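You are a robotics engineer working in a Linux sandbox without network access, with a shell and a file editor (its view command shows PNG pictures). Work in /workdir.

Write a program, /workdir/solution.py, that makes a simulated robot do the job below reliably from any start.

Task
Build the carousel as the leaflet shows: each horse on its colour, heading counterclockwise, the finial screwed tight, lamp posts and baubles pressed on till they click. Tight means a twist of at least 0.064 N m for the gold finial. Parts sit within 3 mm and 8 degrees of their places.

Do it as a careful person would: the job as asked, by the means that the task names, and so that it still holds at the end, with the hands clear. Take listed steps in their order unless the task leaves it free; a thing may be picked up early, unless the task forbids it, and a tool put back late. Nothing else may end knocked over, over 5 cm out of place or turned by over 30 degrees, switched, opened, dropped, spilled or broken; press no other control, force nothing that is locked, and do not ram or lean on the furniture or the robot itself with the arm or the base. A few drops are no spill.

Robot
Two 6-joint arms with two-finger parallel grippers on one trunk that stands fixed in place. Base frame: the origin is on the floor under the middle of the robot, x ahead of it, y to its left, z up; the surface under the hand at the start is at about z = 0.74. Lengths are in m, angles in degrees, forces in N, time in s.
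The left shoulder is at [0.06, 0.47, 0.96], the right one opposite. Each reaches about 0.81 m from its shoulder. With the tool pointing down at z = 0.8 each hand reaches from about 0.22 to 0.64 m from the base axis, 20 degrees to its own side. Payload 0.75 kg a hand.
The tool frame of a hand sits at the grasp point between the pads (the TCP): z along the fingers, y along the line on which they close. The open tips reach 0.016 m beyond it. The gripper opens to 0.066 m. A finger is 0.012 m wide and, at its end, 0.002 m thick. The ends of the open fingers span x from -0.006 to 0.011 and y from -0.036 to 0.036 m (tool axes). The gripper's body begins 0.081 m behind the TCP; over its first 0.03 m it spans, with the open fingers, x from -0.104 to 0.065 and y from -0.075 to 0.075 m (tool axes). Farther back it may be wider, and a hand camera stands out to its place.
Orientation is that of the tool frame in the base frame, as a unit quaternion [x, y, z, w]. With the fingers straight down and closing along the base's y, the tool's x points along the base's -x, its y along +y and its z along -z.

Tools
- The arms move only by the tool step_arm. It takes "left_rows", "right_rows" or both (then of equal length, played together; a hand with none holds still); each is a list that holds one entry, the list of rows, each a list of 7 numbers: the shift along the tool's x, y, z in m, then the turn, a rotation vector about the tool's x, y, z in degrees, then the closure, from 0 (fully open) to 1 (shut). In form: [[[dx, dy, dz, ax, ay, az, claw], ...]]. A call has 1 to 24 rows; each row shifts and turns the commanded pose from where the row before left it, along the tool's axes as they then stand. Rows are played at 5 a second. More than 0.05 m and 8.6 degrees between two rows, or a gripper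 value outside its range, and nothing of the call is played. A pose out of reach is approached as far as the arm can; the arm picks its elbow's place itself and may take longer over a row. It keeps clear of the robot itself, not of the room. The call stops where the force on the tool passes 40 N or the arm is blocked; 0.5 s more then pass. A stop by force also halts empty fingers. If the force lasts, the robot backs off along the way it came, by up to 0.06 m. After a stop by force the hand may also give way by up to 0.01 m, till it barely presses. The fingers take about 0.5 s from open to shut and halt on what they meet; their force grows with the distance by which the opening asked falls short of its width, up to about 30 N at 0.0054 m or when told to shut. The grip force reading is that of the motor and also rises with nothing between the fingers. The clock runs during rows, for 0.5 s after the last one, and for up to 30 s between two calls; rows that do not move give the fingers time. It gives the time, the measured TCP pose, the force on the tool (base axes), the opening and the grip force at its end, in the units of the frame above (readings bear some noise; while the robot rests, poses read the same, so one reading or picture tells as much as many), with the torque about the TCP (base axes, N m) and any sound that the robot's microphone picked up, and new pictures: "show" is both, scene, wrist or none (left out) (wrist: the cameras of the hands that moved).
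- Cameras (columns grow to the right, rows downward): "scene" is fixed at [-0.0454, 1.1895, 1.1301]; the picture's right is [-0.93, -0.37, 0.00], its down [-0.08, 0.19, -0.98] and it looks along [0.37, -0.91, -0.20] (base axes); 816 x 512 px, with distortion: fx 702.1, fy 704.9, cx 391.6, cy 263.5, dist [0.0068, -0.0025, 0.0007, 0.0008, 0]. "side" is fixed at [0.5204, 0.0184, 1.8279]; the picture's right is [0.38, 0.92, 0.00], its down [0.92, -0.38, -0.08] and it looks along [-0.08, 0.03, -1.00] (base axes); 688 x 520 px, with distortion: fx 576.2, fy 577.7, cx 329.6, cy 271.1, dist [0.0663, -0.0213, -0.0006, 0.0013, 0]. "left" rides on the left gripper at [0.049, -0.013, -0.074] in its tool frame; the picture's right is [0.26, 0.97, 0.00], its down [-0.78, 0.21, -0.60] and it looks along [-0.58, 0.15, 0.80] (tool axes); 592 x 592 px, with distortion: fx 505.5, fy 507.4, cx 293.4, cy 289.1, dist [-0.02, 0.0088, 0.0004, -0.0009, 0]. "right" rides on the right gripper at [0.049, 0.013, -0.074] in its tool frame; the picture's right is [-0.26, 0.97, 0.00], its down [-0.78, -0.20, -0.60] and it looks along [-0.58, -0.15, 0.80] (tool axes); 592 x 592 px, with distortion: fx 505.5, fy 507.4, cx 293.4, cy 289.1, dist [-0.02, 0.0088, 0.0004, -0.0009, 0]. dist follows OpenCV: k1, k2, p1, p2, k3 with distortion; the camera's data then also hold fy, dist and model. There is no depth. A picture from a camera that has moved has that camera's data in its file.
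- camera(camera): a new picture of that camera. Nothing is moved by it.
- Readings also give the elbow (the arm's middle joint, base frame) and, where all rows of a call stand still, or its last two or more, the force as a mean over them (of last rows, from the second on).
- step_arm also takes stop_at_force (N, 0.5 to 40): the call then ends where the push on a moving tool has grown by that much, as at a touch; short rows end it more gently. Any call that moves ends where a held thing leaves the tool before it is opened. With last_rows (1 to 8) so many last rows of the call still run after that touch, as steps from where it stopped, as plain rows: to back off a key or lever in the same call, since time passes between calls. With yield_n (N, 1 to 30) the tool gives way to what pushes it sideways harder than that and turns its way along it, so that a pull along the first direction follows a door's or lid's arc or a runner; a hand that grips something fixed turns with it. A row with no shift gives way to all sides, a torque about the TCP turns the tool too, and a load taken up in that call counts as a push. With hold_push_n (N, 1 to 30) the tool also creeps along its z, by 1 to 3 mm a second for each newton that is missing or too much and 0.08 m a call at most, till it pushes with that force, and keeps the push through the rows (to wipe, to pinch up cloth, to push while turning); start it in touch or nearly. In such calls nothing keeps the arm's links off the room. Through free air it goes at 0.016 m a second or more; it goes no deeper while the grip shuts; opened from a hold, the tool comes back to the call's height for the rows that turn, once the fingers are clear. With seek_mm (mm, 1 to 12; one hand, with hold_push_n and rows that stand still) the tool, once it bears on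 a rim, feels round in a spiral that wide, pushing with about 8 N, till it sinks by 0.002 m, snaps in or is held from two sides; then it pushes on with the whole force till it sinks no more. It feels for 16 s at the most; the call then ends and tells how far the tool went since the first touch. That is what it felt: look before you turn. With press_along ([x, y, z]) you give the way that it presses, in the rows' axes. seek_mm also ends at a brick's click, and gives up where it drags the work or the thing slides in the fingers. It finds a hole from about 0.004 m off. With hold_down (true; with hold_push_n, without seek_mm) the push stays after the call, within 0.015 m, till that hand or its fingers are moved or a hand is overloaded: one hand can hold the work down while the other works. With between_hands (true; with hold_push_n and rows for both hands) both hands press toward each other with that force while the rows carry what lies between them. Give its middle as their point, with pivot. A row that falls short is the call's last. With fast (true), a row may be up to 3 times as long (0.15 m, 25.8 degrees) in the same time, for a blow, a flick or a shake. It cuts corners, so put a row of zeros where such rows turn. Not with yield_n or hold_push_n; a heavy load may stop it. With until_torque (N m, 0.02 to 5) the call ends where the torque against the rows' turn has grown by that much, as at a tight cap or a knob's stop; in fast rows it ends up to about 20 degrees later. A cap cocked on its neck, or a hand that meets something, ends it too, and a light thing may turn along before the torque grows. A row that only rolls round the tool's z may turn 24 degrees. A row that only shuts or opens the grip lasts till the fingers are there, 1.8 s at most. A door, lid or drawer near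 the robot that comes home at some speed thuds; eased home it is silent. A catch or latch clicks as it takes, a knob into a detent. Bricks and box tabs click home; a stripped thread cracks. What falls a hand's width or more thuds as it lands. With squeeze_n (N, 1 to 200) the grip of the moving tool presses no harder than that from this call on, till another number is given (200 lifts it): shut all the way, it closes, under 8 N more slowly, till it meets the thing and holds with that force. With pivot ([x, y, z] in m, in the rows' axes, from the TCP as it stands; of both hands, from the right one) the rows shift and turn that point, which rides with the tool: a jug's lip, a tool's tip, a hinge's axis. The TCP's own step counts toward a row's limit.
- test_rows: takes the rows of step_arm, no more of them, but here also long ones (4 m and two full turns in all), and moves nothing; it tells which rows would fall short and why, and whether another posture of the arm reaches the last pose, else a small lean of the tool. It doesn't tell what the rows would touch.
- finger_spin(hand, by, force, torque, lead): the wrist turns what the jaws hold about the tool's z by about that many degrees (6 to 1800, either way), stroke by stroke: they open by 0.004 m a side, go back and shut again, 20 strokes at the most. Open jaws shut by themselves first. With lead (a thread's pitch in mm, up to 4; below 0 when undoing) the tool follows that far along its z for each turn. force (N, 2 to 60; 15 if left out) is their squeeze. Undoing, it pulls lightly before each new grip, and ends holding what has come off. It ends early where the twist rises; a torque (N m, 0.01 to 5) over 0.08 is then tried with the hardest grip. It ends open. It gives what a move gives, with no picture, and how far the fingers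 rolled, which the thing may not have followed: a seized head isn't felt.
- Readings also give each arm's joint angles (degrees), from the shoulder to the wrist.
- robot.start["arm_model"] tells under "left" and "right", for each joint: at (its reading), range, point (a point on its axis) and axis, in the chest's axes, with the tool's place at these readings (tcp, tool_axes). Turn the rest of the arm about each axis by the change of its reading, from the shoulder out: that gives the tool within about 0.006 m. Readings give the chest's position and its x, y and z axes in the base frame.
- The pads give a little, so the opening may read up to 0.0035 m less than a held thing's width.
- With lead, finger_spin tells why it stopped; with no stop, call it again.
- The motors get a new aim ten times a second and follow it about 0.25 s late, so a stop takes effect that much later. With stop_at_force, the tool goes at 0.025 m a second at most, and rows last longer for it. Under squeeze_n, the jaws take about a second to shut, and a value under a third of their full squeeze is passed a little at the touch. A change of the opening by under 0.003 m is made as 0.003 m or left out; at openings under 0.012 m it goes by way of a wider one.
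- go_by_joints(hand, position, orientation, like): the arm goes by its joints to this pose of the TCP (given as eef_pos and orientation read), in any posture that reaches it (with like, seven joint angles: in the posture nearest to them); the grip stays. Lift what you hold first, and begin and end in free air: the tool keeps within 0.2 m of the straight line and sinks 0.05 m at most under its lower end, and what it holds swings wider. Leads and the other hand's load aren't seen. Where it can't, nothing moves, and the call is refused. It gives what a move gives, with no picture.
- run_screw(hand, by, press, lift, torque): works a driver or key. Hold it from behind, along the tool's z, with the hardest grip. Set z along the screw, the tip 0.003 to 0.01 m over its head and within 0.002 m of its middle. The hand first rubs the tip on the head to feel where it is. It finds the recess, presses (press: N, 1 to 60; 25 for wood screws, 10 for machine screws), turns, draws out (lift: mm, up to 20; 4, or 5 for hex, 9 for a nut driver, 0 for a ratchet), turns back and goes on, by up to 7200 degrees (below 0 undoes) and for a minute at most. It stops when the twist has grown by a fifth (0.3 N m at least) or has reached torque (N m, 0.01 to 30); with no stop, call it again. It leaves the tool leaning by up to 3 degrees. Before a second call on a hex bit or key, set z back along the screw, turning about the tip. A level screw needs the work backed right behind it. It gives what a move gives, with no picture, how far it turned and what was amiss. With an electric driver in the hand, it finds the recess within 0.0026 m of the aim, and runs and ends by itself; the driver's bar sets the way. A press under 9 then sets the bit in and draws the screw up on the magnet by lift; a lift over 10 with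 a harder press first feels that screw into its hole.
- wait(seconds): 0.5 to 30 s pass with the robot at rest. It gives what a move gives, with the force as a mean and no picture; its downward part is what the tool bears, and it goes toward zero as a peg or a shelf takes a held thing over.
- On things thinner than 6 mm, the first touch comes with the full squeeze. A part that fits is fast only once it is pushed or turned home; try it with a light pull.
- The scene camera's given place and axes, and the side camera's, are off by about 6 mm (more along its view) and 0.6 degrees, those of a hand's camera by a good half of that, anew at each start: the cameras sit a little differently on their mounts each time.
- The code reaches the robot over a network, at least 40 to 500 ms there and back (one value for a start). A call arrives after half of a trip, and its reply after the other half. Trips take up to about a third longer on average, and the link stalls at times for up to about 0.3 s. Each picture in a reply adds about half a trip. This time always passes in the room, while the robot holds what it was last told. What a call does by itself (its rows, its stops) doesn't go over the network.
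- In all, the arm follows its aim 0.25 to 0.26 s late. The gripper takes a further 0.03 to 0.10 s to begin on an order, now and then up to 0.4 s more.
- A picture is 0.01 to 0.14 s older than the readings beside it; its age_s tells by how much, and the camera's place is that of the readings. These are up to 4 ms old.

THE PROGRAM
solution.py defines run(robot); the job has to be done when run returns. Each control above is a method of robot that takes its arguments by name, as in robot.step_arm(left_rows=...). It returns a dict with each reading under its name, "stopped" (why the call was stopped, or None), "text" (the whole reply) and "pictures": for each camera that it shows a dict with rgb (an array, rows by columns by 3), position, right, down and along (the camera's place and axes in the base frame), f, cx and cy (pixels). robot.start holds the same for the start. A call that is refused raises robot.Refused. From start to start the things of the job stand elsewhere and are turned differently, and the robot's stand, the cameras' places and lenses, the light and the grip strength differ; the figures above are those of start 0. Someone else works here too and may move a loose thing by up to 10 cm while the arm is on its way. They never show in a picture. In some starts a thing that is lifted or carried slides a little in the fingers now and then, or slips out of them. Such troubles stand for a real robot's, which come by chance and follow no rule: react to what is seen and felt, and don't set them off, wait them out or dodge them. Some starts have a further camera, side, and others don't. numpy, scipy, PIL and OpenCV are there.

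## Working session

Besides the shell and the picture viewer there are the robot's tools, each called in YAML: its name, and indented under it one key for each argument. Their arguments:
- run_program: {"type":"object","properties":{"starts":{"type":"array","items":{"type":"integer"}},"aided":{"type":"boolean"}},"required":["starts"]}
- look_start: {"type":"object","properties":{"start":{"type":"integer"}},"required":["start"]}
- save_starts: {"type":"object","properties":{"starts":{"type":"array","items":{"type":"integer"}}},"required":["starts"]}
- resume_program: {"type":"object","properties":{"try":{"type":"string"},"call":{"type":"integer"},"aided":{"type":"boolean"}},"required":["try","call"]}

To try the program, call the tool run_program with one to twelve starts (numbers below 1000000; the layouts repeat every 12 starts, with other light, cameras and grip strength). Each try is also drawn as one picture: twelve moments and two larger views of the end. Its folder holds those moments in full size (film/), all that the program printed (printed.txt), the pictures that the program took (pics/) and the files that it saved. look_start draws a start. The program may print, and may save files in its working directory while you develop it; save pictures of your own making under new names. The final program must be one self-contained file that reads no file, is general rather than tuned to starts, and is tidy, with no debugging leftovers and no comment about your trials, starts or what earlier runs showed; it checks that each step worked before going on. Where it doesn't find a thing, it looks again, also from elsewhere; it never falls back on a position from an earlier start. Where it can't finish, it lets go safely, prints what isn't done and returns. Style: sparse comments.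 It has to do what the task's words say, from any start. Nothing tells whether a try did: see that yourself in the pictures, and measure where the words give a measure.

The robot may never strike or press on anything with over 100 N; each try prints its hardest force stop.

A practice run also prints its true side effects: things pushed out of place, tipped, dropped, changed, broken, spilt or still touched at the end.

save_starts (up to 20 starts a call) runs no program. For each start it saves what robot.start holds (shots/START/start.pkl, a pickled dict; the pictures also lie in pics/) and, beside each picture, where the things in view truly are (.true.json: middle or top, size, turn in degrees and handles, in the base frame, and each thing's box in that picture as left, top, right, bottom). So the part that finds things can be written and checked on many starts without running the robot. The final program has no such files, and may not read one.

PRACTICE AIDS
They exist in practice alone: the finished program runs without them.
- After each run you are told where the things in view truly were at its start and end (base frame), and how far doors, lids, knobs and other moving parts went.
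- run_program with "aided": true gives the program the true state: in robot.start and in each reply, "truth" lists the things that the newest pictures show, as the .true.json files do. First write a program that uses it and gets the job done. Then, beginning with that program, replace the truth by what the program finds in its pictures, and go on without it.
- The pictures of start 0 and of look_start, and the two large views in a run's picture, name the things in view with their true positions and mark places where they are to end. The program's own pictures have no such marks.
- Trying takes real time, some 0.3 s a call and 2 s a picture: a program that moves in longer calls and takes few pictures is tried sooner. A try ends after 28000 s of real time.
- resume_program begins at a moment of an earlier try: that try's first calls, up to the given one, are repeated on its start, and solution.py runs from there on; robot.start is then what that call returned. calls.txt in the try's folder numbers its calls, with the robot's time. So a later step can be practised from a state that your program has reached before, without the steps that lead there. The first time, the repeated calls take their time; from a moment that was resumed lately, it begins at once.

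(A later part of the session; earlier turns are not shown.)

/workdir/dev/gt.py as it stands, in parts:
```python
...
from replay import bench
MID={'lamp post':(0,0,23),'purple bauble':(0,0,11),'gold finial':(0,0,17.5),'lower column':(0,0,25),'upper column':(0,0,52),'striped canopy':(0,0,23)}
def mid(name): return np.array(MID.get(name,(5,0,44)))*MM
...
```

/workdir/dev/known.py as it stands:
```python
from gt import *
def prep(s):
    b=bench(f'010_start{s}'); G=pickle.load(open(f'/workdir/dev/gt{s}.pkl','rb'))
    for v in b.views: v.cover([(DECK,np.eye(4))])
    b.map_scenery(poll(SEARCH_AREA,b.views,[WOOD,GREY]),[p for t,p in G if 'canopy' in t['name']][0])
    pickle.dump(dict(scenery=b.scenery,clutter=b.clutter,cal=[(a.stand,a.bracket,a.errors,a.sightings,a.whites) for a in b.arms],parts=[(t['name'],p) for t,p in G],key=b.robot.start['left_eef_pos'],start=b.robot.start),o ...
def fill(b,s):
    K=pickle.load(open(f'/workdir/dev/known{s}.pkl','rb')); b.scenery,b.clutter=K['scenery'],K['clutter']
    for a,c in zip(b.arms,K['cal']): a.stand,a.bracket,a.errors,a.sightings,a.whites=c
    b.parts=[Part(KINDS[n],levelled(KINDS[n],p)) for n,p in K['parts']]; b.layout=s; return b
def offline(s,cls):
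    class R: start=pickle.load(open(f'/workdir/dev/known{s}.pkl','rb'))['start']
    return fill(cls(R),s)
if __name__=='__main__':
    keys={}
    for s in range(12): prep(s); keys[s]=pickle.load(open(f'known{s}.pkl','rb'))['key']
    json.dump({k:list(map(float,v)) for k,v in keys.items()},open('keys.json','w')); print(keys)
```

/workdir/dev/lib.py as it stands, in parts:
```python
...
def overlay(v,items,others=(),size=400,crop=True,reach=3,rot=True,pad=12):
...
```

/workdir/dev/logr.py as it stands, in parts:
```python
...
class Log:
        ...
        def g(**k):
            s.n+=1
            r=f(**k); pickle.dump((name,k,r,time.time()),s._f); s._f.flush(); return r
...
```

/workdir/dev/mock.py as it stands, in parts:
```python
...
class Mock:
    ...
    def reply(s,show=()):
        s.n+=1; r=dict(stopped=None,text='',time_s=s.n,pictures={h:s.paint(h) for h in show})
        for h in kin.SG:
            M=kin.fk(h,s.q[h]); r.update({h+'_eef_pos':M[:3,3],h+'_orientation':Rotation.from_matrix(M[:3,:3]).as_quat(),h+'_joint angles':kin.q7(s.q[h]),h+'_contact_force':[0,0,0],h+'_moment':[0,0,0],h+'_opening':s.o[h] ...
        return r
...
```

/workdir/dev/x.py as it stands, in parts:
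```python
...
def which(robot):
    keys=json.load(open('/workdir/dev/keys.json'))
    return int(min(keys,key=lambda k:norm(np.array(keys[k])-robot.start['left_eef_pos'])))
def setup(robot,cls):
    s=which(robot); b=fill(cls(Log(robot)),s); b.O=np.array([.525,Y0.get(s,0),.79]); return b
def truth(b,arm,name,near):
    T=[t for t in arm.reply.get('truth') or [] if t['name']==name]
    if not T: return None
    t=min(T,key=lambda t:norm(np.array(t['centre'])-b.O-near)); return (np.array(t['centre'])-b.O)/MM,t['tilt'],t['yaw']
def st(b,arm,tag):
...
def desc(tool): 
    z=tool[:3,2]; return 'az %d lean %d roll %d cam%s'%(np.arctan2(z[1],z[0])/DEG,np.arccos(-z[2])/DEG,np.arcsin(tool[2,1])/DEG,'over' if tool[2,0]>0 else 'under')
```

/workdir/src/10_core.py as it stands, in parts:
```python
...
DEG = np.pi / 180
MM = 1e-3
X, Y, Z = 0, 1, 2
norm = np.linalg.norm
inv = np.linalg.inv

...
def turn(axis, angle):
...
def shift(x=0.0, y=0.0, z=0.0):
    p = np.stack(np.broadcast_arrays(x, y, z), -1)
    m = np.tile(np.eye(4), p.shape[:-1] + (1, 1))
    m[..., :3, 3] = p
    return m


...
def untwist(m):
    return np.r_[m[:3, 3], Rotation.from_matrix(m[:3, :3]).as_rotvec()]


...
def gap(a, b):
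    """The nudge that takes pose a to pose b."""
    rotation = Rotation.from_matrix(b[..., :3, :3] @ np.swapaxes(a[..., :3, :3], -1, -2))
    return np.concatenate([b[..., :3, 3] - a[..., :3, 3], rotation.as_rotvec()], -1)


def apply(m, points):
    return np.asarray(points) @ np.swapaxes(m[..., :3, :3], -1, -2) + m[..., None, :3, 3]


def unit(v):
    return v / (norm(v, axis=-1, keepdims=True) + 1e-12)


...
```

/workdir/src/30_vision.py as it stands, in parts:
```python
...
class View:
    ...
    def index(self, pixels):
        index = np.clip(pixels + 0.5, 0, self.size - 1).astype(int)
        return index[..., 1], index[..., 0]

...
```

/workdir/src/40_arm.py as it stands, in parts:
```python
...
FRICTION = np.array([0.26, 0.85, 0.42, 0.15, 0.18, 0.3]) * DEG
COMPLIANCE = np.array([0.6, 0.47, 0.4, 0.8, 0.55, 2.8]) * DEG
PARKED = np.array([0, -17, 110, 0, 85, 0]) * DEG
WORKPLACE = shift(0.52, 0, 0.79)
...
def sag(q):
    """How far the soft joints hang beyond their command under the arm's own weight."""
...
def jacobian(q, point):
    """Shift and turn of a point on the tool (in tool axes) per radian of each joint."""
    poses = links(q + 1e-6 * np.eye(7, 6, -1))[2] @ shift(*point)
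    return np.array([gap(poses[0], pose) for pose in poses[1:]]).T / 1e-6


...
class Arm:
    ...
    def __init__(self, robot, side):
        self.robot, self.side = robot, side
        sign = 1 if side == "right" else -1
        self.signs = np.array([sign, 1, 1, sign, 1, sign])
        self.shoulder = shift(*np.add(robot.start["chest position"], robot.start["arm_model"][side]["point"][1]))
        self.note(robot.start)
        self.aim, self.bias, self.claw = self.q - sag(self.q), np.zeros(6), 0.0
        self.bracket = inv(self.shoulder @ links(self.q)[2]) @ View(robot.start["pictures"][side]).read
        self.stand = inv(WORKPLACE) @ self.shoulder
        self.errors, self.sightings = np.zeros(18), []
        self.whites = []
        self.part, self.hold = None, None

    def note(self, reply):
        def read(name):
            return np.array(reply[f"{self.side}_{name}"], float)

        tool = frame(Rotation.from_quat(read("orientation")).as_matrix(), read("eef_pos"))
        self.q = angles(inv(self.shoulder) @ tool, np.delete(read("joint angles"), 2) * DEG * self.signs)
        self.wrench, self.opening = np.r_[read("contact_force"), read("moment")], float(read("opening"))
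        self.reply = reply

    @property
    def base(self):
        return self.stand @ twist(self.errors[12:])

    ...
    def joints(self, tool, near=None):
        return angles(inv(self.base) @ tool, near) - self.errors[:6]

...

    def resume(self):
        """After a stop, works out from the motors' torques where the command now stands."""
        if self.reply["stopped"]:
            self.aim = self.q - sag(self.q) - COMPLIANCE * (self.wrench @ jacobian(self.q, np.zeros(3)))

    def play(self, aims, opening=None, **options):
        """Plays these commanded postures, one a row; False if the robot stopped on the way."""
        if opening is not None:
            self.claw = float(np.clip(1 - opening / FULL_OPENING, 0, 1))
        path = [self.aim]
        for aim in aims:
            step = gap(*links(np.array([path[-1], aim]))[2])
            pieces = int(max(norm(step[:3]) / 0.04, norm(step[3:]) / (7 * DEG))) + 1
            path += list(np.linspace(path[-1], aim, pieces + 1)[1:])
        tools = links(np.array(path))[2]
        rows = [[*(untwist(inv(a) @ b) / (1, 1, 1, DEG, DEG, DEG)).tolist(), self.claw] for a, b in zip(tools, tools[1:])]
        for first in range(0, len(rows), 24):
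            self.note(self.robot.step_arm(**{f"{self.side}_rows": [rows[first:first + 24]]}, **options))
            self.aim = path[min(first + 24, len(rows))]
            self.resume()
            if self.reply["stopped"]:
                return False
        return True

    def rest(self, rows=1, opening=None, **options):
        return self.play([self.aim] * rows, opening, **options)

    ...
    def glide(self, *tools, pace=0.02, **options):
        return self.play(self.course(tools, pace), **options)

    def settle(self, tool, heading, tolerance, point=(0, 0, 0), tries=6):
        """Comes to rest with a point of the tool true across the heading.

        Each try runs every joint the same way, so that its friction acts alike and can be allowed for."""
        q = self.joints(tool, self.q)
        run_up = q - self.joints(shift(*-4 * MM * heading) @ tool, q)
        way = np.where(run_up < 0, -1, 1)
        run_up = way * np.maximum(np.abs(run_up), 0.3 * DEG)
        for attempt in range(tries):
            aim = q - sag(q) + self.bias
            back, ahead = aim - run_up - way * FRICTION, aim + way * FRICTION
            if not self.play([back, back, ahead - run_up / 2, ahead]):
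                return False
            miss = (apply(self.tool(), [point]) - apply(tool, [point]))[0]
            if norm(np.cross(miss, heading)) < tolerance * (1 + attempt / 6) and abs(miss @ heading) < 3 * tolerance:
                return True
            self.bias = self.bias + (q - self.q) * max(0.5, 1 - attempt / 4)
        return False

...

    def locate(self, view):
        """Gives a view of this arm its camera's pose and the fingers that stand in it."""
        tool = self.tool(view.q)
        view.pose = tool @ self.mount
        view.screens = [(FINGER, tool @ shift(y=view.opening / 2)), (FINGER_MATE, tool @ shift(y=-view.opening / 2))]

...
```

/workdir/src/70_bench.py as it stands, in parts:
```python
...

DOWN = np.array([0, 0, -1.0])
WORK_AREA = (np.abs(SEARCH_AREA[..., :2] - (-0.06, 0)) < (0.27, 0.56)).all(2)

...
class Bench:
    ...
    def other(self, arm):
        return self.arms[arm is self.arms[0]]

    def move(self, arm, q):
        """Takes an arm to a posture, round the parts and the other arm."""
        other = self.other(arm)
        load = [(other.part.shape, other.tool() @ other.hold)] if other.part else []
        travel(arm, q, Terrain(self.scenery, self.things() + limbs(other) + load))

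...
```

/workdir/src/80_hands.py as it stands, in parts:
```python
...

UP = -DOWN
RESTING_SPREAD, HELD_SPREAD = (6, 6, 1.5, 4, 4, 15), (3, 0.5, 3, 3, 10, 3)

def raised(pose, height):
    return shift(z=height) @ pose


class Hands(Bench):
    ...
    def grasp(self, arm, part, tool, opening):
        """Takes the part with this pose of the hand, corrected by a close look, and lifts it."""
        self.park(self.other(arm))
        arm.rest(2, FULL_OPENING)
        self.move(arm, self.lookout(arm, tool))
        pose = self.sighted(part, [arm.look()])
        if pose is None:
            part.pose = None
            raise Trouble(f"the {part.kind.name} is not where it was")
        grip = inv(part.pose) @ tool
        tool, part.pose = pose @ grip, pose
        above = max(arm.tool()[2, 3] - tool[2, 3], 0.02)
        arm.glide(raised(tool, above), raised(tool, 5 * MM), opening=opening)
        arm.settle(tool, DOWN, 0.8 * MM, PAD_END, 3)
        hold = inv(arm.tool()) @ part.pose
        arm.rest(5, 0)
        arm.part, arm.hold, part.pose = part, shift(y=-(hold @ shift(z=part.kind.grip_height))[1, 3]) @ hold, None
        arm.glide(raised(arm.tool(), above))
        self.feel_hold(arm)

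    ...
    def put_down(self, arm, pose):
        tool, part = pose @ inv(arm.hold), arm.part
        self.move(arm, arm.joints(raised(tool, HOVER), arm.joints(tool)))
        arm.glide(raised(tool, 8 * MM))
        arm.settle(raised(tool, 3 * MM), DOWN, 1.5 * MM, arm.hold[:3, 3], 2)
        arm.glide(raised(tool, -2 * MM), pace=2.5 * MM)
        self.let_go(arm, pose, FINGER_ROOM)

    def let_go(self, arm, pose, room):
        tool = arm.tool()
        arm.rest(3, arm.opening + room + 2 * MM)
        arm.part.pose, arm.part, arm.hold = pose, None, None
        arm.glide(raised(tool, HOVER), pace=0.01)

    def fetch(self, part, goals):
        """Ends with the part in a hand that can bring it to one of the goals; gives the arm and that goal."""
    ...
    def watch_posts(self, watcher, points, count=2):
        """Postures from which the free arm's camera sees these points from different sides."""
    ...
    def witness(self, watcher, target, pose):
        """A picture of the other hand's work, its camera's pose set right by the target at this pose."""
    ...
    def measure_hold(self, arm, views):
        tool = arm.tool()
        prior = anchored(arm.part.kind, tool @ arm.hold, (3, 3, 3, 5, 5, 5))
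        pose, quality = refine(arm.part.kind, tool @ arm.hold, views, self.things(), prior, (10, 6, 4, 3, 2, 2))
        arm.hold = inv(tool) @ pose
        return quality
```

```bash
cd /workdir
python3 - <<'EOF'
import re
p='/workdir/src/40_arm.py'; s=open(p).read()
s=s.replace("""        self.whites = []
""","""        self.whites, self.sounds = [], []
""")
s=s.replace("""        self.shoulder = shift(*np.add(robot.start["chest position"], robot.start["arm_model"][side]["point"][1]))
        self.note(robot.start)
""","""        self.shoulder = shift(*np.add(robot.start["chest position"], robot.start["arm_model"][side]["point"][1]))
        self.whites, self.sounds = [], []
        self.note(robot.start)
""").replace("""        self.errors, self.sightings = np.zeros(18), []
        self.whites, self.sounds = [], []
""","""        self.errors, self.sightings = np.zeros(18), []
""")
s=s.replace("""        self.reply = reply

""","""        self.reply = reply
        self.sounds += [str(reply["heard"])] if reply.get("heard") else []

""")
old=s[s.index("    def resume(self):"):s.index("    def play(self")]
s=s.replace(old,'''    def resume(self):
        """After a stop, the command stands at the measured pose."""
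        if self.reply["stopped"]:
            self.aim = self.q

''')
old=s[s.index("    def settle(self"):s.index("    def locate(self")]
s=s.replace(old,'''    def slacken(self, **options):
        """Takes all push off the tool."""
        return self.play([self.q - sag(self.q)], **options)

    def motions(self, point):
        """How a point of the tool moves per radian of each joint."""
        return self.base[:3, :3] @ jacobian(self.q + self.errors[:6], point)[:3]

    def give(self, force, point):
        """The change of command that makes a point of the tool push with this force."""
        return COMPLIANCE * (force @ self.motions(point))

    def poise(self, tool, point, height, tolerance, tries):
        """Comes to rest where the shoulder alone lowers a point of the tool to its place from about this height.

        Each try runs every joint the same way, so that its friction acts alike and can be allowed for."""
        arc = self.motions(point)[:, 1]
        q = self.joints(tool, self.q) + SHOULDER * height / arc[2]
        way, loose = np.ones(6), np.ones(6, bool)
        for attempt in range(tries):
            aim = np.where(loose, q - sag(q) + self.bias, self.q - sag(self.q))
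            back, ahead = aim - loose * (RUN_UP + FRICTION), aim + loose * FRICTION
            if not self.play([back, back, ahead - loose * RUN_UP / 2, ahead]):
                break
            miss = (apply(self.tool(), [point]) - apply(tool, [point]))[0]
            aside = miss - arc * miss[2] / arc[2]
            if norm(aside) < tolerance * (1 + attempt / 5) and abs(miss[2] - height) < 0.6 * height + MM:
                break
            self.bias = self.bias + loose * (q - self.q) * (0.7 if attempt == 0 else 0.4)
            loose[0] = abs(aside @ unit(self.motions(point)[:, 0])) > tolerance / 2
        return aside

    def dip(self, point, distance, force):
        """Lowers a point of the tool by the shoulder while friction holds the other joints, then bears down."""
        step = SHOULDER * distance / -self.motions(point)[2, 1]
        start = self.q - sag(self.q) + SHOULDER * FRICTION
        return self.play([start, start + step / 2, start + step, start + step + self.give(force * DOWN, point)])

''')
s=s.replace("""PARKED = np""","""RUN_UP, SHOULDER = np.array([0.3, 0.4, 0.4, 0.4, 0.4, 0.4]) * DEG, np.eye(6)[1]
PARKED = np""")
s=s.replace("        way, loose = np.ones(6), np.ones(6, bool)\n","        loose = np.ones(6, bool)\n")
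open(p,'w').write(s)
p='/workdir/src/10_core.py'; s=open(p).read()
s=s.replace("X, Y, Z = 0, 1, 2\n","X, Y, Z = 0, 1, 2\nDOWN = np.array([0, 0, -1.0])\n"); open(p,'w').write(s)
p='/workdir/src/70_bench.py'; s=open(p).read()
s=s.replace("DOWN = np.array([0, 0, -1.0])\n",""); open(p,'w').write(s)
p='/workdir/src/80_hands.py'; s=open(p).read()
s=s.replace("UP = -DOWN\n","")
s=s.replace("        arm.settle(tool, DOWN, 0.8 * MM, PAD_END, 3)\n","        arm.poise(tool, PAD_END, 0, 1.2 * MM, 3)\n")
s=s.replace("""        arm.settle(raised(tool, 3 * MM), DOWN, 1.5 * MM, arm.hold[:3, 3], 2)
        arm.glide(raised(tool, -2 * MM), pace=2.5 * MM)
""","""        arm.poise(tool, arm.hold[:3, 3], 3 * MM, 2 * MM, 2)
        arm.dip(arm.hold[:3, 3], 6 * MM, 0)
""")
s=s.replace("""        tool = arm.tool()
        arm.rest(3, arm.opening + room + 2 * MM)
""","""        arm.slacken()
        tool = arm.tool()
        arm.rest(3, max(arm.opening + MM, arm.part.kind.width) + room)
""")
open(p,'w').write(s)
EOF
cat > src/85_fitting.py <<'EOF'

# ---------------------------------------------------------------- fitting parts

class Fitter(Hands):
    """Sets parts into their places."""

    def line_up(self, arm, goal, mouth, base):
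        """Holds the part just over its place and has the other hand measure how it sits; gives the views."""
        watcher, views = self.other(arm), []
        for q in self.watch_posts(watcher, apply(goal, [(0, 0, mouth + z * MM) for z in (0, 8, 20)])):
            self.move(watcher, q)
            views.append(self.witness(watcher, *base))
        return self.measure_hold(arm, views), views

    def facing(self, arm, goal):
        """The equal of the goal that is nearest to the attitude of the part in the hand."""
        pose, period = arm.tool() @ arm.hold, arm.part.kind.period
        angle = untwist(inv(goal) @ pose)[5]
        return goal @ turn(Z, period * round(angle / period) if period else angle)

    def height(self, arm, goal):
        return (inv(goal) @ arm.tool() @ arm.hold)[2, 3]
EOF
cat > solution.py <<'EOF'
import sys; sys.path.insert(0,'/workdir/dev')
from x import *
def off(arm,goal): g=gap(goal,arm.tool()@arm.hold); return '%s %s'%(np.round(g[:3]/MM,1),np.round(g[3:]/DEG,1))
def install(b,part,goals,mouth,base,offs,snap=False):
    arm,goal=b.fetch(part,goals); st(b,arm,'fetched '+part.kind.name); print(desc(goal@inv(arm.hold)))
    b.move(arm,arm.joints(raised(goal,mouth+HOVER)@inv(arm.hold)))
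    arm.glide(raised(goal,mouth+6*MM)@inv(arm.hold)); h0=arm.hold
    q,views=b.line_up(arm,goal,mouth,base); print('q %.2f'%q,np.round([v.met for v in views],2),'hold change',np.round(gap(arm.tool()@h0,arm.tool()@arm.hold)/np.repeat([MM,DEG],3),1))
    ims=[overlay(v,[(part.shape,arm.tool()@arm.hold),base],size=400,pad=10) if base[0] is not DECK else overlay(v,[(part.shape,arm.tool()@arm.hold)],size=400,pad=40) for v in views]
    goal=b.facing(arm,goal); pt=arm.hold[:3,3]; w=b.other(arm); done=False
    for k,r in enumerate(offs):
        a=RANDOM.uniform(0,6.3); o=shift(r*MM*np.cos(a),r*MM*np.sin(a)); n=b.robot.n
        arm.glide(raised(o@goal,mouth+4*MM)@inv(arm.hold),pace=.004)
        aside=arm.poise(raised(o@goal,mouth)@inv(arm.hold),pt,2*MM,.6*MM,5); h=b.height(arm,goal)
        arm.dip(pt,h-mouth+2*MM,3); print(' peck',b.robot.n-n-2,np.round((aside+o[:3,3])[:2]/MM,1),'from %.1f'%((h-mouth)/MM),'->',off(arm,goal),np.round(arm.wrench[2]))
        a0=arm.aim
        if snap:
            for F in (3,6,9,12,15):
                arm.sounds.clear(); arm.play([a0+arm.give(F*DOWN,pt)]); print('   ',F,off(arm,goal),np.round(arm.wrench[:3]),arm.sounds)
                if arm.sounds or b.height(arm,goal)<1.5*MM: done=True; break
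        elif b.height(arm,goal)<mouth-2*MM:
            arm.glide(raised(arm.tool(),-b.height(arm,goal)-2*MM),pace=.004); print('    in',off(arm,goal),np.round(arm.wrench[:3]))
            arm.play([arm.aim+arm.give(4*DOWN,pt)]); print('    pushed',off(arm,goal),np.round(arm.wrench[:3])); done=True
        if done: break
        arm.slacken()
    v=b.witness(w,*base); ims.append(overlay(v,[(part.shape,arm.tool()@arm.hold)],size=400,pad=40))
    b.let_go(arm,goal,RELEASE_ROOM); st(b,arm,'left')
    v=b.witness(w,*base); ims.append(overlay(v,[(part.shape,goal)],size=400,pad=40)); print('TRUE',truth(b,w,part.kind.name if part.kind is not CANOPY else 'striped canopy',goal[:3,3]))
    cv2.imwrite('o%03d.png'%b.robot.n,np.hstack(ims)); return done
def run(robot):
    b=setup(robot,Fitter); s=b.layout; D=(DECK,np.eye(4)); P=lambda k:[p for p in b.parts if p.kind is k]
    if s in (0,4):
        goals=[shift(.047,y) for y in (.047,-.047)]+[shift(-.047,y) for y in (.047,-.047)]
        for i in {0:(4,3,2),4:(2,4,3)}[s]:
            install(b,b.parts[i],np.array(goals[:2] if len(goals)>2 else goals),5.3*MM,D,(3,2.2,1.5,0,0),True); goals=[g for g in goals if norm(g[:3,3]-b.parts[i].pose[:3,3])>.01]
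        return
    for k in (0,1,3,2): install(b,P(HORSES[k])[0],(turn(Z,k*90*DEG)@shift(.048,0,-.007)@turn(Z,90*DEG))[None],7*MM,D,(2,1.2,0,0,0,.5,.5))
    lo,up=P(LOWER)[0],P(UPPER)[0]
    install(b,lo,shift(z=-.009)[None],9*MM,D,(2,1.2,0,0,0,.5,.5))
    install(b,up,shift(z=.032)[None],9*MM,(lo.shape,lo.pose),(1.2,0,0,0,.5,.5))
EOF
```

```text
(no output)
```

run_program:
  starts: [0,4,2,5]
  aided: true

```text
start 0: the program crashed; ended at 135 s after 92 calls; force stops 0; side effects: none; picture: runs/013_start0/film.png
truly, at the start (base frame, m): pink horse middle [0.371, -0.019, 0.784], turned 127.0 degrees; teal horse middle [0.383, 0.048, 0.784], turned -172.0 degrees; purple horse middle [0.53, -0.045, 0.789], turned -90.0 degrees; white horse middle [0.31, -0.138, 0.784], turned 173.0 degrees; lower column middle [0.474, -0.33, 0.765], turned -93.0 degrees; upper column middle [0.53, -0.195, 0.797], turned -90.0 degrees; striped canopy middle [0.39, 0.314, 0.772], turned -11.0 degrees; lamp post middle [0.653, -0.068, 0.753], turned -6.0 degrees; lamp post middle [0.578, -0.094, 0.759], turned -20.0 degrees; lamp post middle [0.605, 0.199, 0.759], turned -74.0 degrees; lamp post middle [0.578, -0.155, 0.759], turned 57.0 degrees; gold finial middle [0.404, 0.19, 0.752], turned 78.0 degrees; purple bauble middle [0.572, 0.396, 0.76], turned 142.0 degrees; purple bauble middle [0.627, 0.343, 0.763], turned -90.0 degrees; purple bauble middle [0.629, 0.073, 0.76], turned -143.0 degrees; purple bauble middle [0.666, 0.113, 0.748], turned -91.0 degrees
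truly, at the end (base frame, m): pink horse middle [0.371, -0.019, 0.784], turned 127.0 degrees; teal horse middle [0.383, 0.048, 0.784], turned -172.0 degrees; purple horse middle [0.53, -0.045, 0.789], turned -90.0 degrees; white horse middle [0.31, -0.138, 0.784], turned 173.0 degrees; lower column middle [0.474, -0.33, 0.765], turned -93.0 degrees; upper column middle [0.53, -0.195, 0.797], turned -90.0 degrees; striped canopy middle [0.39, 0.314, 0.772], turned -11.0 degrees; lamp post middle [0.654, -0.068, 0.753], turned -2.0 degrees; lamp post middle [0.252, 0.009, 0.747], turned 1.0 degrees; lamp post middle [0.552, 0.207, 0.759], turned 15.0 degrees; lamp post middle [0.691, 0.107, 0.747], turned 4.0 degrees; gold finial middle [0.404, 0.19, 0.752], turned 78.0 degrees; purple bauble middle [0.572, 0.396, 0.76], turned 142.0 degrees; purple bauble middle [0.627, 0.343, 0.763], turned -90.0 degrees; purple bauble middle [0.629, 0.073, 0.76], turned -143.0 degrees; purple bauble middle [0.666, 0.113, 0.748], turned -91.0 degrees
r op12.6 g30 F[-1. -2. -4.] part [  72.1 -268.3   25.1] tilt [-47.9  31.3]
az 22 lean 61 roll 0 camunder
q 0.75 [0.85 0.81] hold change [-0.3  0.6 -0.4 -0.1  1.6 -0. ]
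 peck 2 [-1.5  3.2] from 1.7 -> [-0.9  3.3  5.4] [ 0.1 -0.2  0.1] 8.0
    3 [-0.7  3.4  5.2] [-0.1 -0.4  0.3] [ 0.  2. 11.] []
    6 [-0.8  3.4  4.9] [-0.4 -0.4  0.4] [-5. -6. 21.] []
    9 [-1.   4.4  4.3] [-0.6 -0.5  0.8] [-6. -7. 25.] []
    12 [ -8.6  -4.2 -28.6] [-2.6  1.6  0.5] [-2. -2.  2.] []
 33 t46 left r op18.0 g0 F[ 7. 10. -6.] tool [ 33.5 -49.4  76.7]
TRUE (array([166.,   7., -43.]), 90, 4.0)
 46 t66 fetched lamp post l op11.7 g30 F[-0.  0. -5.] part [101.6 103.7  27. ] tilt [-55. -16.]
az -82 lean 76 roll 0 camunder
q 0.72 [0.82 0.68] hold change [ 0.6 -0.4  0.6 -0.4 -0.5 -0. ]
 peck 5 [-3.6  1.4] from 0.3 -> [-3.4  1.4  5.5] [-0.6 -0.1 -0.1] 10.0
    3 [-2.9  1.   5.5] [-1.2  0.3  0.3] [-6.  3. 16.] []
    6 [-2.9  0.9  5.3] [-1.4  0.3  0. ] [-5.  2. 21.] []
    9 [-4.   0.9  1. ] [-1.3  0.9  0.2] [-8.  3. 23.] []
 69 t98 left l op18.6 g0 F[ 9. -2. -5.] tool [41.1 60.5 74. ]
TRUE (array([ 27., 107., -31.]), 90, 15.0)
Traceback (most recent call last):
  File "solution.py", line 35, in run
    install(b,b.parts[i],np.array(goals[:2] if len(goals)>2 else goals),5.3*MM,D,(3,2.2,1.5,0,0),True); goals=[g for g in goals if norm(g[:3,3]-b.parts[i].pose[:3,3])>.01]
    ~~~~~~~^^^^^^^^^^^^^^^^^^^^^^^^^^^^^^^^^^^^^^^^^^^^^^^^^^^^^^^^^^^^^^^^^^^^^^^^^^^^^^^^^^^^^^^^^^^
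  File "solution.py", line 5, in install
    arm,goal=b.fetch(part,goals); st(b,arm,'fetched '+part.kind.name); print(desc(goal@inv(arm.hold)))
             ~~~~~~~^^^^^^^^^^^^
  File "/workdir/src/80_hands.py", line 86, in fetch
    self.grasp(arm, part, tool, opening)
    ~~~~~~~~~~^^^^^^^^^^^^^^^^^^^^^^^^^^
  File "/workdir/src/80_hands.py", line 37, in grasp
    self.move(arm, self.lookout(arm, tool))
    ~~~~~~~~~^^^^^^^^^^^^^^^^^^^^^^^^^^^^^^
  File "/workdir/src/70_bench.py", line 37, in move
    travel(arm, q, Terrain(self.scenery, self.things() + limbs(other) + load))
    ~~~~~~^^^^^^^^^^^^^^^^^^^^^^^^^^^^^^^^^^^^^^^^^^^^^^^^^^^^^^^^^^^^^^^^^^^^
  File "/workdir/src/50_room.py", line 107, in travel
    raise Trouble(f"the {arm.side} arm finds no free way")
lib.Trouble: the right arm finds no free way

start 4: the program crashed; ended at 89 s after 66 calls; force stops 0; side effects: none; picture: runs/013_start4/film.png
truly, at the start (base frame, m): pink horse middle [0.403, -0.268, 0.784], turned 68.0 degrees; teal horse middle [0.465, -0.145, 0.789], turned -90.0 degrees; purple horse middle [0.53, -0.145, 0.789], turned -90.0 degrees; white horse middle [0.53, -0.23, 0.789], turned -90.0 degrees; lower column middle [0.329, -0.373, 0.765], turned -146.0 degrees; upper column middle [0.341, -0.063, 0.792], turned 151.0 degrees; striped canopy middle [0.51, 0.18, 0.775], turned -90.0 degrees; lamp post middle [0.656, -0.185, 0.753], turned -60.0 degrees; lamp post middle [0.625, -0.068, 0.759], turned -22.0 degrees; lamp post middle [0.64, -0.222, 0.759], turned -74.0 degrees; lamp post middle [0.615, -0.302, 0.759], turned -3.0 degrees; gold finial middle [0.475, 0.308, 0.764], turned -32.0 degrees; purple bauble middle [0.611, 0.281, 0.76], turned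 17.0 degrees; purple bauble middle [0.564, 0.297, 0.76], turned 66.0 degrees; purple bauble middle [0.682, 0.232, 0.748], turned 82.0 degrees; purple bauble middle [0.637, 0.094, 0.76], turned -37.0 degrees
truly, at the end (base frame, m): pink horse middle [0.403, -0.268, 0.784], turned 68.0 degrees; teal horse middle [0.465, -0.144, 0.789], turned -90.0 degrees; purple horse middle [0.53, -0.144, 0.789], turned -90.0 degrees; white horse middle [0.53, -0.229, 0.789], turned -90.0 degrees; lower column middle [0.329, -0.373, 0.765], turned -146.0 degrees; upper column middle [0.341, -0.063, 0.792], turned 151.0 degrees; striped canopy middle [0.51, 0.18, 0.775], turned -90.0 degrees; lamp post middle [0.655, -0.185, 0.753], turned -85.0 degrees; lamp post middle [0.543, -0.037, 0.797], turned 70.0 degrees; lamp post middle [0.64, -0.222, 0.759], turned -74.0 degrees; lamp post middle [0.414, 0.065, 0.753], turned 55.0 degrees; gold finial middle [0.475, 0.308, 0.764], turned -32.0 degrees; purple bauble middle [0.611, 0.281, 0.76], turned 17.0 degrees; purple bauble middle [0.564, 0.297, 0.76], turned 66.0 degrees; purple bauble middle [0.682, 0.232, 0.748], turned 82.0 degrees; purple bauble middle [0.637, 0.094, 0.76], turned -37.0 degrees
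.  -0.4  0.1] [ 0.  1. 15.] []
    6 [-0.1  2.8  4.8] [-0.2 -0.7  0.3] [-6. -7. 20.] []
    9 [-0.1  3.1  4.6] [-0.2 -0.7  0.4] [-2. -0. 23.] []
    12 [-1.   4.7  4. ] [-0.5 -0.9  0.9] [-3. -1. 28.] []
    15 [-3.5  5.5  1.3] [-0.9 -0.8  1.2] [-1. -1. 32.] []
 33 t43 left r op18.6 g0 F[-1.  0. -5.] tool [ 28.4 -41.8  78.8]
TRUE (array([ 18., -37.,   7.]), 90, 70.0)
 44 t60 fetched lamp post r op12.5 g33 F[-1. -0. -4.] part [  91.3 -280.    24.5] tilt [ -2.8 -57.2]
az 15 lean 61 roll 0 camover
q 0.76 [0.79 0.74] hold change [ 1.   0.2 -1.1 -0.5  1.   0. ]
 peck 1 [-2.   1.5] from 2.4 -> [-1.8  1.6  5.7] [-0.2 -0.5 -0.1] 10.0
    3 [-1.8  1.9  5.4] [-0.4 -0.6  0.1] [-3. -4. 16.] []
    6 [-1.4  2.2  5.3] [-0.6 -0.8 -0.1] [-2.  0. 20.] []
    9 [-1.5  2.3  5.2] [-0.6 -0.8 -0.1] [-2. -3. 24.] []
    12 [-1.6  3.1  4.8] [-0.7 -1.1  0.2] [-2.  1. 30.] []
    15 [-24.7  -4.1 -44.7] [-4.2  2.4  1.3] [-1.  3. -1.] []
 65 t88 left r op17.9 g0 F[ 4. 10. -6.] tool [-98.1  71.9  82.7]
TRUE (array([-111.,   65.,  -37.]), 111, 55.0)
Traceback (most recent call last):
  File "solution.py", line 35, in run
    install(b,b.parts[i],np.array(goals[:2] if len(goals)>2 else goals),5.3*MM,D,(3,2.2,1.5,0,0),True); goals=[g for g in goals if norm(g[:3,3]-b.parts[i].pose[:3,3])>.01]
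    ~~~~~~~^^^^^^^^^^^^^^^^^^^^^^^^^^^^^^^^^^^^^^^^^^^^^^^^^^^^^^^^^^^^^^^^^^^^^^^^^^^^^^^^^^^^^^^^^^^
  File "solution.py", line 5, in install
    arm,goal=b.fetch(part,goals); st(b,arm,'fetched '+part.kind.name); print(desc(goal@inv(arm.hold)))
             ~~~~~~~^^^^^^^^^^^^
  File "/workdir/src/80_hands.py", line 86, in fetch
    self.grasp(arm, part, tool, opening)
    ~~~~~~~~~~^^^^^^^^^^^^^^^^^^^^^^^^^^
  File "/workdir/src/80_hands.py", line 35, in grasp
    self.park(self.other(arm))
    ~~~~~~~~~^^^^^^^^^^^^^^^^^
  File "/workdir/src/70_bench.py", line 41, in park
    self.move(arm, PARKED)
    ~~~~~~~~~^^^^^^^^^^^^^
  File "/workdir/src/70_bench.py", line 37, in move
    travel(arm, q, Terrain(self.scenery, self.things() + limbs(other) + load))
    ~~~~~~^^^^^^^^^^^^^^^^^^^^^^^^^^^^^^^^^^^^^^^^^^^^^^^^^^^^^^^^^^^^^^^^^^^^
  File "/workdir/src/50_room.py", line 107, in travel
    raise Trouble(f"the {arm.side} arm finds no free way")
lib.Trouble: the left arm finds no free way

start 2: the program ran to its end; ended at 446 s after 331 calls; force stops 0; side effects: none; picture: runs/013_start2/film.png
truly, at the start (base frame, m): pink horse middle [0.345, -0.15, 0.784], turned 109.0 degrees; teal horse middle [0.322, -0.049, 0.784], turned -11.0 degrees; purple horse middle [0.358, 0.06, 0.784], turned 22.0 degrees; white horse middle [0.38, 0.003, 0.784], turned -103.0 degrees; lower column middle [0.37, -0.184, 0.757], turned 96.0 degrees; upper column middle [0.53, -0.195, 0.797], turned -90.0 degrees; striped canopy middle [0.51, 0.28, 0.775], turned -90.0 degrees; lamp post middle [0.644, 0.205, 0.759], turned -1.0 degrees; lamp post middle [0.62, -0.033, 0.759], turned -63.0 degrees; lamp post middle [0.558, -0.124, 0.759], turned 64.0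 degrees; lamp post middle [0.655, -0.138, 0.753], turned -15.0 degrees; gold finial middle [0.389, 0.24, 0.752], turned -166.0 degrees; purple bauble middle [0.6, 0.386, 0.76], turned -147.0 degrees; purple bauble middle [0.627, 0.343, 0.763], turned -90.0 degrees; purple bauble middle [0.649, 0.311, 0.76], turned -89.0 degrees; purple bauble middle [0.627, 0.239, 0.763], turned -90.0 degrees
truly, at the end (base frame, m): pink horse middle [0.473, 0.093, 0.824], turned -90.0 degrees; teal horse middle [0.62, 0.085, 0.758], turned -162.0 degrees; purple horse middle [0.573, 0.105, 0.824], turned 90.0 degrees; white horse middle [0.521, 0.148, 0.824], turned 180.0 degrees; lower column middle [0.49, 0.075, 0.807], turned 7.0 degrees; upper column middle [0.494, 0.142, 0.807], turned 39.0 degrees; striped canopy middle [0.51, 0.28, 0.775], turned -90.0 degrees; lamp post middle [0.644, 0.205, 0.759], turned -1.0 degrees; lamp post middle [0.62, -0.033, 0.759], turned -63.0 degrees; lamp post middle [0.558, -0.124, 0.759], turned 64.0 degrees; lamp post middle [0.655, -0.138, 0.753], turned -15.0 degrees; gold finial middle [0.389, 0.24, 0.752], turned -166.0 degrees; purple bauble middle [0.6, 0.386, 0.76], turned -147.0 degrees; purple bauble middle [0.627, 0.343, 0.763], turned -90.0 degrees; purple bauble middle [0.649, 0.311, 0.76], turned -89.0 degrees; purple bauble middle [0.627, 0.239, 0.763], turned -90.0 degrees
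1 -0.2 -0.2]
 peck 4 [-1.1 -2.3] from 1.0 -> [-0.9 -1.8  5.2] [0.1 0.3 0.1] 9.0
 peck 5 [ 3.5 -3. ] from 3.6 -> [ 4.5 -4.4  6.3] [ 0.  -0.3  0. ] 8.0
 peck 5 [-1.3  0.9] from 3.1 -> [-1.7  1.   6.2] [-0.1 -0.   0. ] 8.0
 peck 5 [-1.1  2.6] from 1.5 -> [-2.   2.5  6.2] [0.2 0.  0.2] 8.0
 peck 5 [-0.3 -1.3] from 3.7 -> [-0.2 -1.2  6. ] [-0.2 -0.1 -0.1] 8.0
 peck 1 [0.5 0.1] from 0.2 -> [ 0.3 -0.1  6. ] [-0.   0.2 -0. ] 8.0
 peck 5 [ 0.2 -1. ] from 2.9 -> [-0.4 -0.6  5.7] [-0.   0.2  0.1] 8.0
155 t210 left l op9.2 g0 F[-0. -0. -5.] tool [ -5.7 -45.  123.9]
TRUE (array([ 95., -15., -32.]), 90, -162.0)
168 t232 fetched pink horse r op2.4 g30 F[ 1. -1. -4.] part [-180.1 -253.8   -8.4] tilt [-0.1 -0.1]
az 67 lean 39 roll 0 camover
q 0.65 [0.77 0.76] hold change [-0.4  0.3  0.4 -2.  -1.3  0.6]
 peck 2 [-0.5  2.4] from 3.6 -> [-0.2  3.6  8.1] [ 0.2 -0.3  0. ] 8.0
 peck 5 [-4.   0.4] from 2.3 -> [-3.5  1.6  8.1] [ 0.3 -0.2 -0.1] 9.0
 peck 4 [0.5 0.5] from 2.0 -> [-1.3 -0.9 -2.1] [-0.6  0.3  0.2] 6.0
    in [-1.1 -0.8 -1.9] [-0.7  0.3  0.4] [-2. -3.  3.]
    pushed [ 0.   1.3 -2.2] [-0.4  0.3  0.2] [-6. -9. 10.]
206 t279 left r op8.9 g0 F[ 0. -1. -4.] tool [-46.5  -4.4 115.7]
TRUE (array([-48.,  -8.,  34.]), 6, -90.0)
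239 t329 fetched lower column l op33.1 g30 F[-1. -0. -6.] part [-186.1  -20.6   -0.7] tilt [ 1.1 -1.5]
az -80 lean 15 roll 1 camover
q 0.57 [0.76 0.73] hold change [ 1.8 -2.   0.2 -1.2 -3.1 -3.7]
 peck 2 [-1.8  1.5] from 0.1 -> [-1.3  0.6  8.9] [-0.2 -0.  -0. ] 9.0
 peck 5 [-0.7  1.9] from 0.6 -> [-0.2  1.8  8.6] [-0.2  0.4 -0.1] 9.0
 peck 2 [0.2 0.1] from 0.9 -> [ 1.  -2.   8.2] [-0.1  0.  -0. ] 10.0
 peck 2 [0.4 0.5] from 3.3 -> [0.4 0.8 8.4] [ 0.2  0.2 -0. ] 9.0
 peck 2 [-0.2 -0.6] from 1.8 -> [ 0.9 -2.5  7.8] [ 0.2  0.4 -0.2] 8.0
 peck 5 [-4.3  0.7] from 1.1 -> [-3.6  1.3  8.6] [-0.1  0.1  0.1] 9.0
 peck 4 [ 1.3 -0. ] from 2.2 -> [ 2.2 -0.8  7.9] [-0.2 -0.3  0.3] 10.0
295 t397 left l op38.9 g0 F[ 0. -1. -4.] tool [ 3.4  7.3 86.9]
TRUE (array([-25., -23.,  17.]), 90, 1.0)
309 t419 fetched upper column r op32.3 g30 F[ 6.  6. -5.] part [   2.3 -295.   -10.6] tilt [-0.1  0.1]
az 61 lean 53 roll 0 camunder
q 0.63 [0.07 0.04] hold change [ 0.5 -0.2 -1.6  0.9 -0.1  1.8]
 peck 2 [1.1 0.6] from 2.0 -> [-0.9 -2.3 -7.1] [-1.1  0.7 -0.1] 1.0
    in [-0.8 -2.8 -0.6] [-1.1  1.  -0.4] [ 7.  8. -4.]
    pushed [-4.  -5.4 -7.7] [-1.7  1.3 -0.3] [ 6.  9. -0.]
330 t445 left r op39.3 g0 F[-1.  0. -5.] tool [ -6.2  -7.9 111.2]
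TRUE (array([-31.,  42.,  17.]), 90, 39.0)

start 5: the program crashed; ended at 138 s after 95 calls; force stops 0; side effects: horse white is still touched; picture: runs/013_start5/film.png
truly, at the start (base frame, m): pink horse middle [0.465, -0.23, 0.789], turned -90.0 degrees; teal horse middle [0.357, 0.0, 0.784], turned 0.0 degrees; purple horse middle [0.402, -0.081, 0.784], turned -87.0 degrees; white horse middle [0.53, -0.23, 0.789], turned -90.0 degrees; lower column middle [0.414, -0.408, 0.765], turned 160.0 degrees; upper column middle [0.342, -0.184, 0.757], turned 81.0 degrees; striped canopy middle [0.422, 0.226, 0.775], turned 16.0 degrees; lamp post middle [0.566, -0.174, 0.759], turned 9.0 degrees; lamp post middle [0.662, -0.084, 0.747], turned 0.0 degrees; lamp post middle [0.667, -0.178, 0.747], turned -28.0 degrees; lamp post middle [0.59, -0.267, 0.759], turned -14.0 degrees; gold finial middle [0.511, 0.344, 0.749], turned -162.0 degrees; purple bauble middle [0.601, 0.297, 0.76], turned 120.0 degrees; purple bauble middle [0.626, 0.233, 0.76], turned -10.0 degrees; purple bauble middle [0.631, 0.013, 0.76], turned -102.0 degrees; purple bauble middle [0.671, 0.133, 0.748], turned 112.0 degrees
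truly, at the end (base frame, m): pink horse middle [0.465, -0.23, 0.789], turned -90.0 degrees; teal horse middle [0.357, 0.0, 0.784], turned 0.0 degrees; purple horse middle [0.624, -0.003, 0.774], turned 33.0 degrees; white horse middle [0.521, 0.048, 0.839], turned 180.0 degrees; lower column middle [0.414, -0.408, 0.765], turned 160.0 degrees; upper column middle [0.342, -0.184, 0.757], turned 81.0 degrees; striped canopy middle [0.422, 0.226, 0.775], turned 16.0 degrees; lamp post middle [0.566, -0.174, 0.759], turned 9.0 degrees; lamp post middle [0.662, -0.084, 0.747], turned 0.0 degrees; lamp post middle [0.667, -0.178, 0.747], turned -28.0 degrees; lamp post middle [0.59, -0.267, 0.759], turned -14.0 degrees; gold finial middle [0.511, 0.344, 0.749], turned -162.0 degrees; purple bauble middle [0.601, 0.297, 0.76], turned 120.0 degrees; purple bauble middle [0.626, 0.233, 0.76], turned -10.0 degrees; purple bauble middle [0.63, 0.014, 0.76], turned -126.0 degrees; purple bauble middle [0.671, 0.133, 0.748], turned 112.0 degrees
 27 t46 fetched purple horse l op2.6 g33 F[-0.  0. -5.] part [-172.8   97.3   -9.1] tilt [ 0.  -0.2]
az -54 lean 40 roll 0 camover
q 0.57 [0.79 0.81] hold change [ 0.8 -0.3 -1.   0.  -0.2 -1.7]
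 peck 2 [-1.2  1.8] from 0.4 -> [0.7 0.9 6.8] [-0.2 -0.4  0.2] 9.0
 peck 1 [-0.9  0.6] from 3.2 -> [-0.1  0.6  6.7] [-0.1  0.   0.1] 8.0
 peck 3 [-0.2  0.1] from 2.6 -> [ 1.7 -1.   6.4] [-0.3 -0.2  0.1] 10.0
 peck 1 [-0.1  0.1] from 2.0 -> [ 0.1 -0.6  6.8] [-0.2 -0.3 -0.1] 9.0
 peck 3 [0.6 0.1] from 2.9 -> [1.8 0.4 6.5] [-0.1 -0.2  0. ] 8.0
 peck 4 [-0.3 -0.3] from 2.7 -> [ 0.9 -0.8  6.5] [-0.1 -0.2  0. ] 9.0
 peck 2 [0.  0.1] from 0.3 -> [ 0.5 -1.   6.5] [-0.   0.1  0. ] 9.0
 78 t111 left l op9.5 g0 F[ 7. -6. -1.] tool [ 44.8   4.5 124.7]
TRUE (array([ 99.,  -3., -16.]), 106, 33.0)
 89 t129 fetched white horse r op2.6 g33 F[-2. -1. -4.] part [   5.1 -225.3   -3.6] tilt [-0.1 -0.9]
az 38 lean 38 roll 0 camunder
Traceback (most recent call last):
  File "solution.py", line 37, in run
    for k in (0,1,3,2): install(b,P(HORSES[k])[0],(turn(Z,k*90*DEG)@shift(.048,0,-.007)@turn(Z,90*DEG))[None],7*MM,D,(2,1.2,0,0,0,.5,.5))
                        ~~~~~~~^^^^^^^^^^^^^^^^^^^^^^^^^^^^^^^^^^^^^^^^^^^^^^^^^^^^^^^^^^^^^^^^^^^^^^^^^^^^^^^^^^^^^^^^^^^^^^^^^^^^^^^^^^
  File "solution.py", line 8, in install
    q,views=b.line_up(arm,goal,mouth,base); print('q %.2f'%q,np.round([v.met for v in views],2),'hold change',np.round(gap(arm.tool()@h0,arm.tool()@arm.hold)/np.repeat([MM,DEG],3),1))
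            ~~~~~~~~~^^^^^^^^^^^^^^^^^^^^^
  File "/workdir/src/85_fitting.py", line 11, in line_up
    self.move(watcher, q)
    ~~~~~~~~~^^^^^^^^^^^^
  File "/workdir/src/70_bench.py", line 37, in move
    travel(arm, q, Terrain(self.scenery, self.things() + limbs(other) + load))
    ~~~~~~^^^^^^^^^^^^^^^^^^^^^^^^^^^^^^^^^^^^^^^^^^^^^^^^^^^^^^^^^^^^^^^^^^^^
  File "/workdir/src/50_room.py", line 107, in travel
    raise Trouble(f"the {arm.side} arm finds no free way")
lib.Trouble: the left arm finds no free way
```

```bash
cd /workdir && head -22 runs/013_start2/printed.txt; ls runs/013_start2/*.png runs/013_start5/*.png; rm -f v/m.png; python3 -c "
import cv2,numpy as np,glob
f=sorted(glob.glob('runs/013_start2/o*.png')); a=[cv2.imread(x) for x in (glob.glob('runs/013_start5/o*.png')[0],f[1],f[4])]
cv2.imwrite('v/m.png',np.vstack(a))"
```

```text
  9 t16 fetched purple horse l op2.5 g30 F[-0.  0. -6.] part [-169.6  -38.9   -5.2] tilt [ 0.  -0.3]
az -67 lean 25 roll 0 camunder
q 0.67 [0.83 0.83] hold change [ 0.4 -1.3 -1.1 -0.2 -0.2 -0.6]
 peck 5 [0.1 2.2] from 3.1 -> [0.6 1.9 6.6] [ 0.  -0.1  0. ] 7.0
 peck 5 [0.7 1.4] from -0.2 -> [ 1.3 -0.8  5.3] [-0.5 -0.3 -0.1] 8.0
 peck 4 [0.9 0.2] from 2.2 -> [-1.8  1.6 -3.4] [ 0.6  1.1 -0.1] 3.0
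    in [-1.2  1.   0.4] [ 0.6  1.  -0.2] [-5.  4. -2.]
    pushed [-0.9  1.7 -0.4] [ 0.8  1.  -0.3] [ 1. -1.  2.]
 45 t62 left l op9.2 g0 F[ 0. -0. -4.] tool [ 48.8   2.6 120.5]
TRUE (array([48.,  5., 34.]), 0, 90.0)
 58 t82 fetched white horse l op2.9 g29 F[ 4. -8. -3.] part [-144.3  -91.4   -1.6] tilt [-0.6  0.3]
az 18 lean 1 roll 0 camover
q 0.56 [0.79 0.75] hold change [-0.8  0.4 -2.6  0.9 -0.1 -1.5]
 peck 5 [1.6 0.7] from 1.5 -> [0.5 1.4 4.8] [ 0.1  0.3 -0.2] 7.0
    in [ 2.7 -0.6  0.7] [-0.3 -0.1 -0.2] [ 2. -1.  2.]
    pushed [ 1.8 -0.6 -4.3] [-0.2  0.1 -0.2] [ 4. -2. 10.]
 80 t111 left l op9.6 g0 F[ 0. -1. -5.] tool [  0.3  49.5 115.2]
TRUE (array([-8., 48., 34.]), 6, 180.0)
 92 t130 fetched teal horse l op2.5 g29 F[-1.  0. -4.] part [-207.4 -145.6   -4.5] tilt [-0.3 -0.9]
az -21 lean 25 roll 0 camover
q 0.62 [0.84 0.77] hold change [ 0.2 -0.  -0.9  0.1 -0.2 -0.2]
 peck 4 [-1.1 -2.3] from 1.0 -> [-0.9 -1.8  5.2] [0.1 0.3 0.1] 9.0
runs/013_start2/film.png
runs/013_start2/o046.png
runs/013_start2/o081.png
runs/013_start2/o156.png
runs/013_start2/o207.png
runs/013_start2/o296.png
runs/013_start2/o331.png
runs/013_start5/film.png
runs/013_start5/o079.png
```

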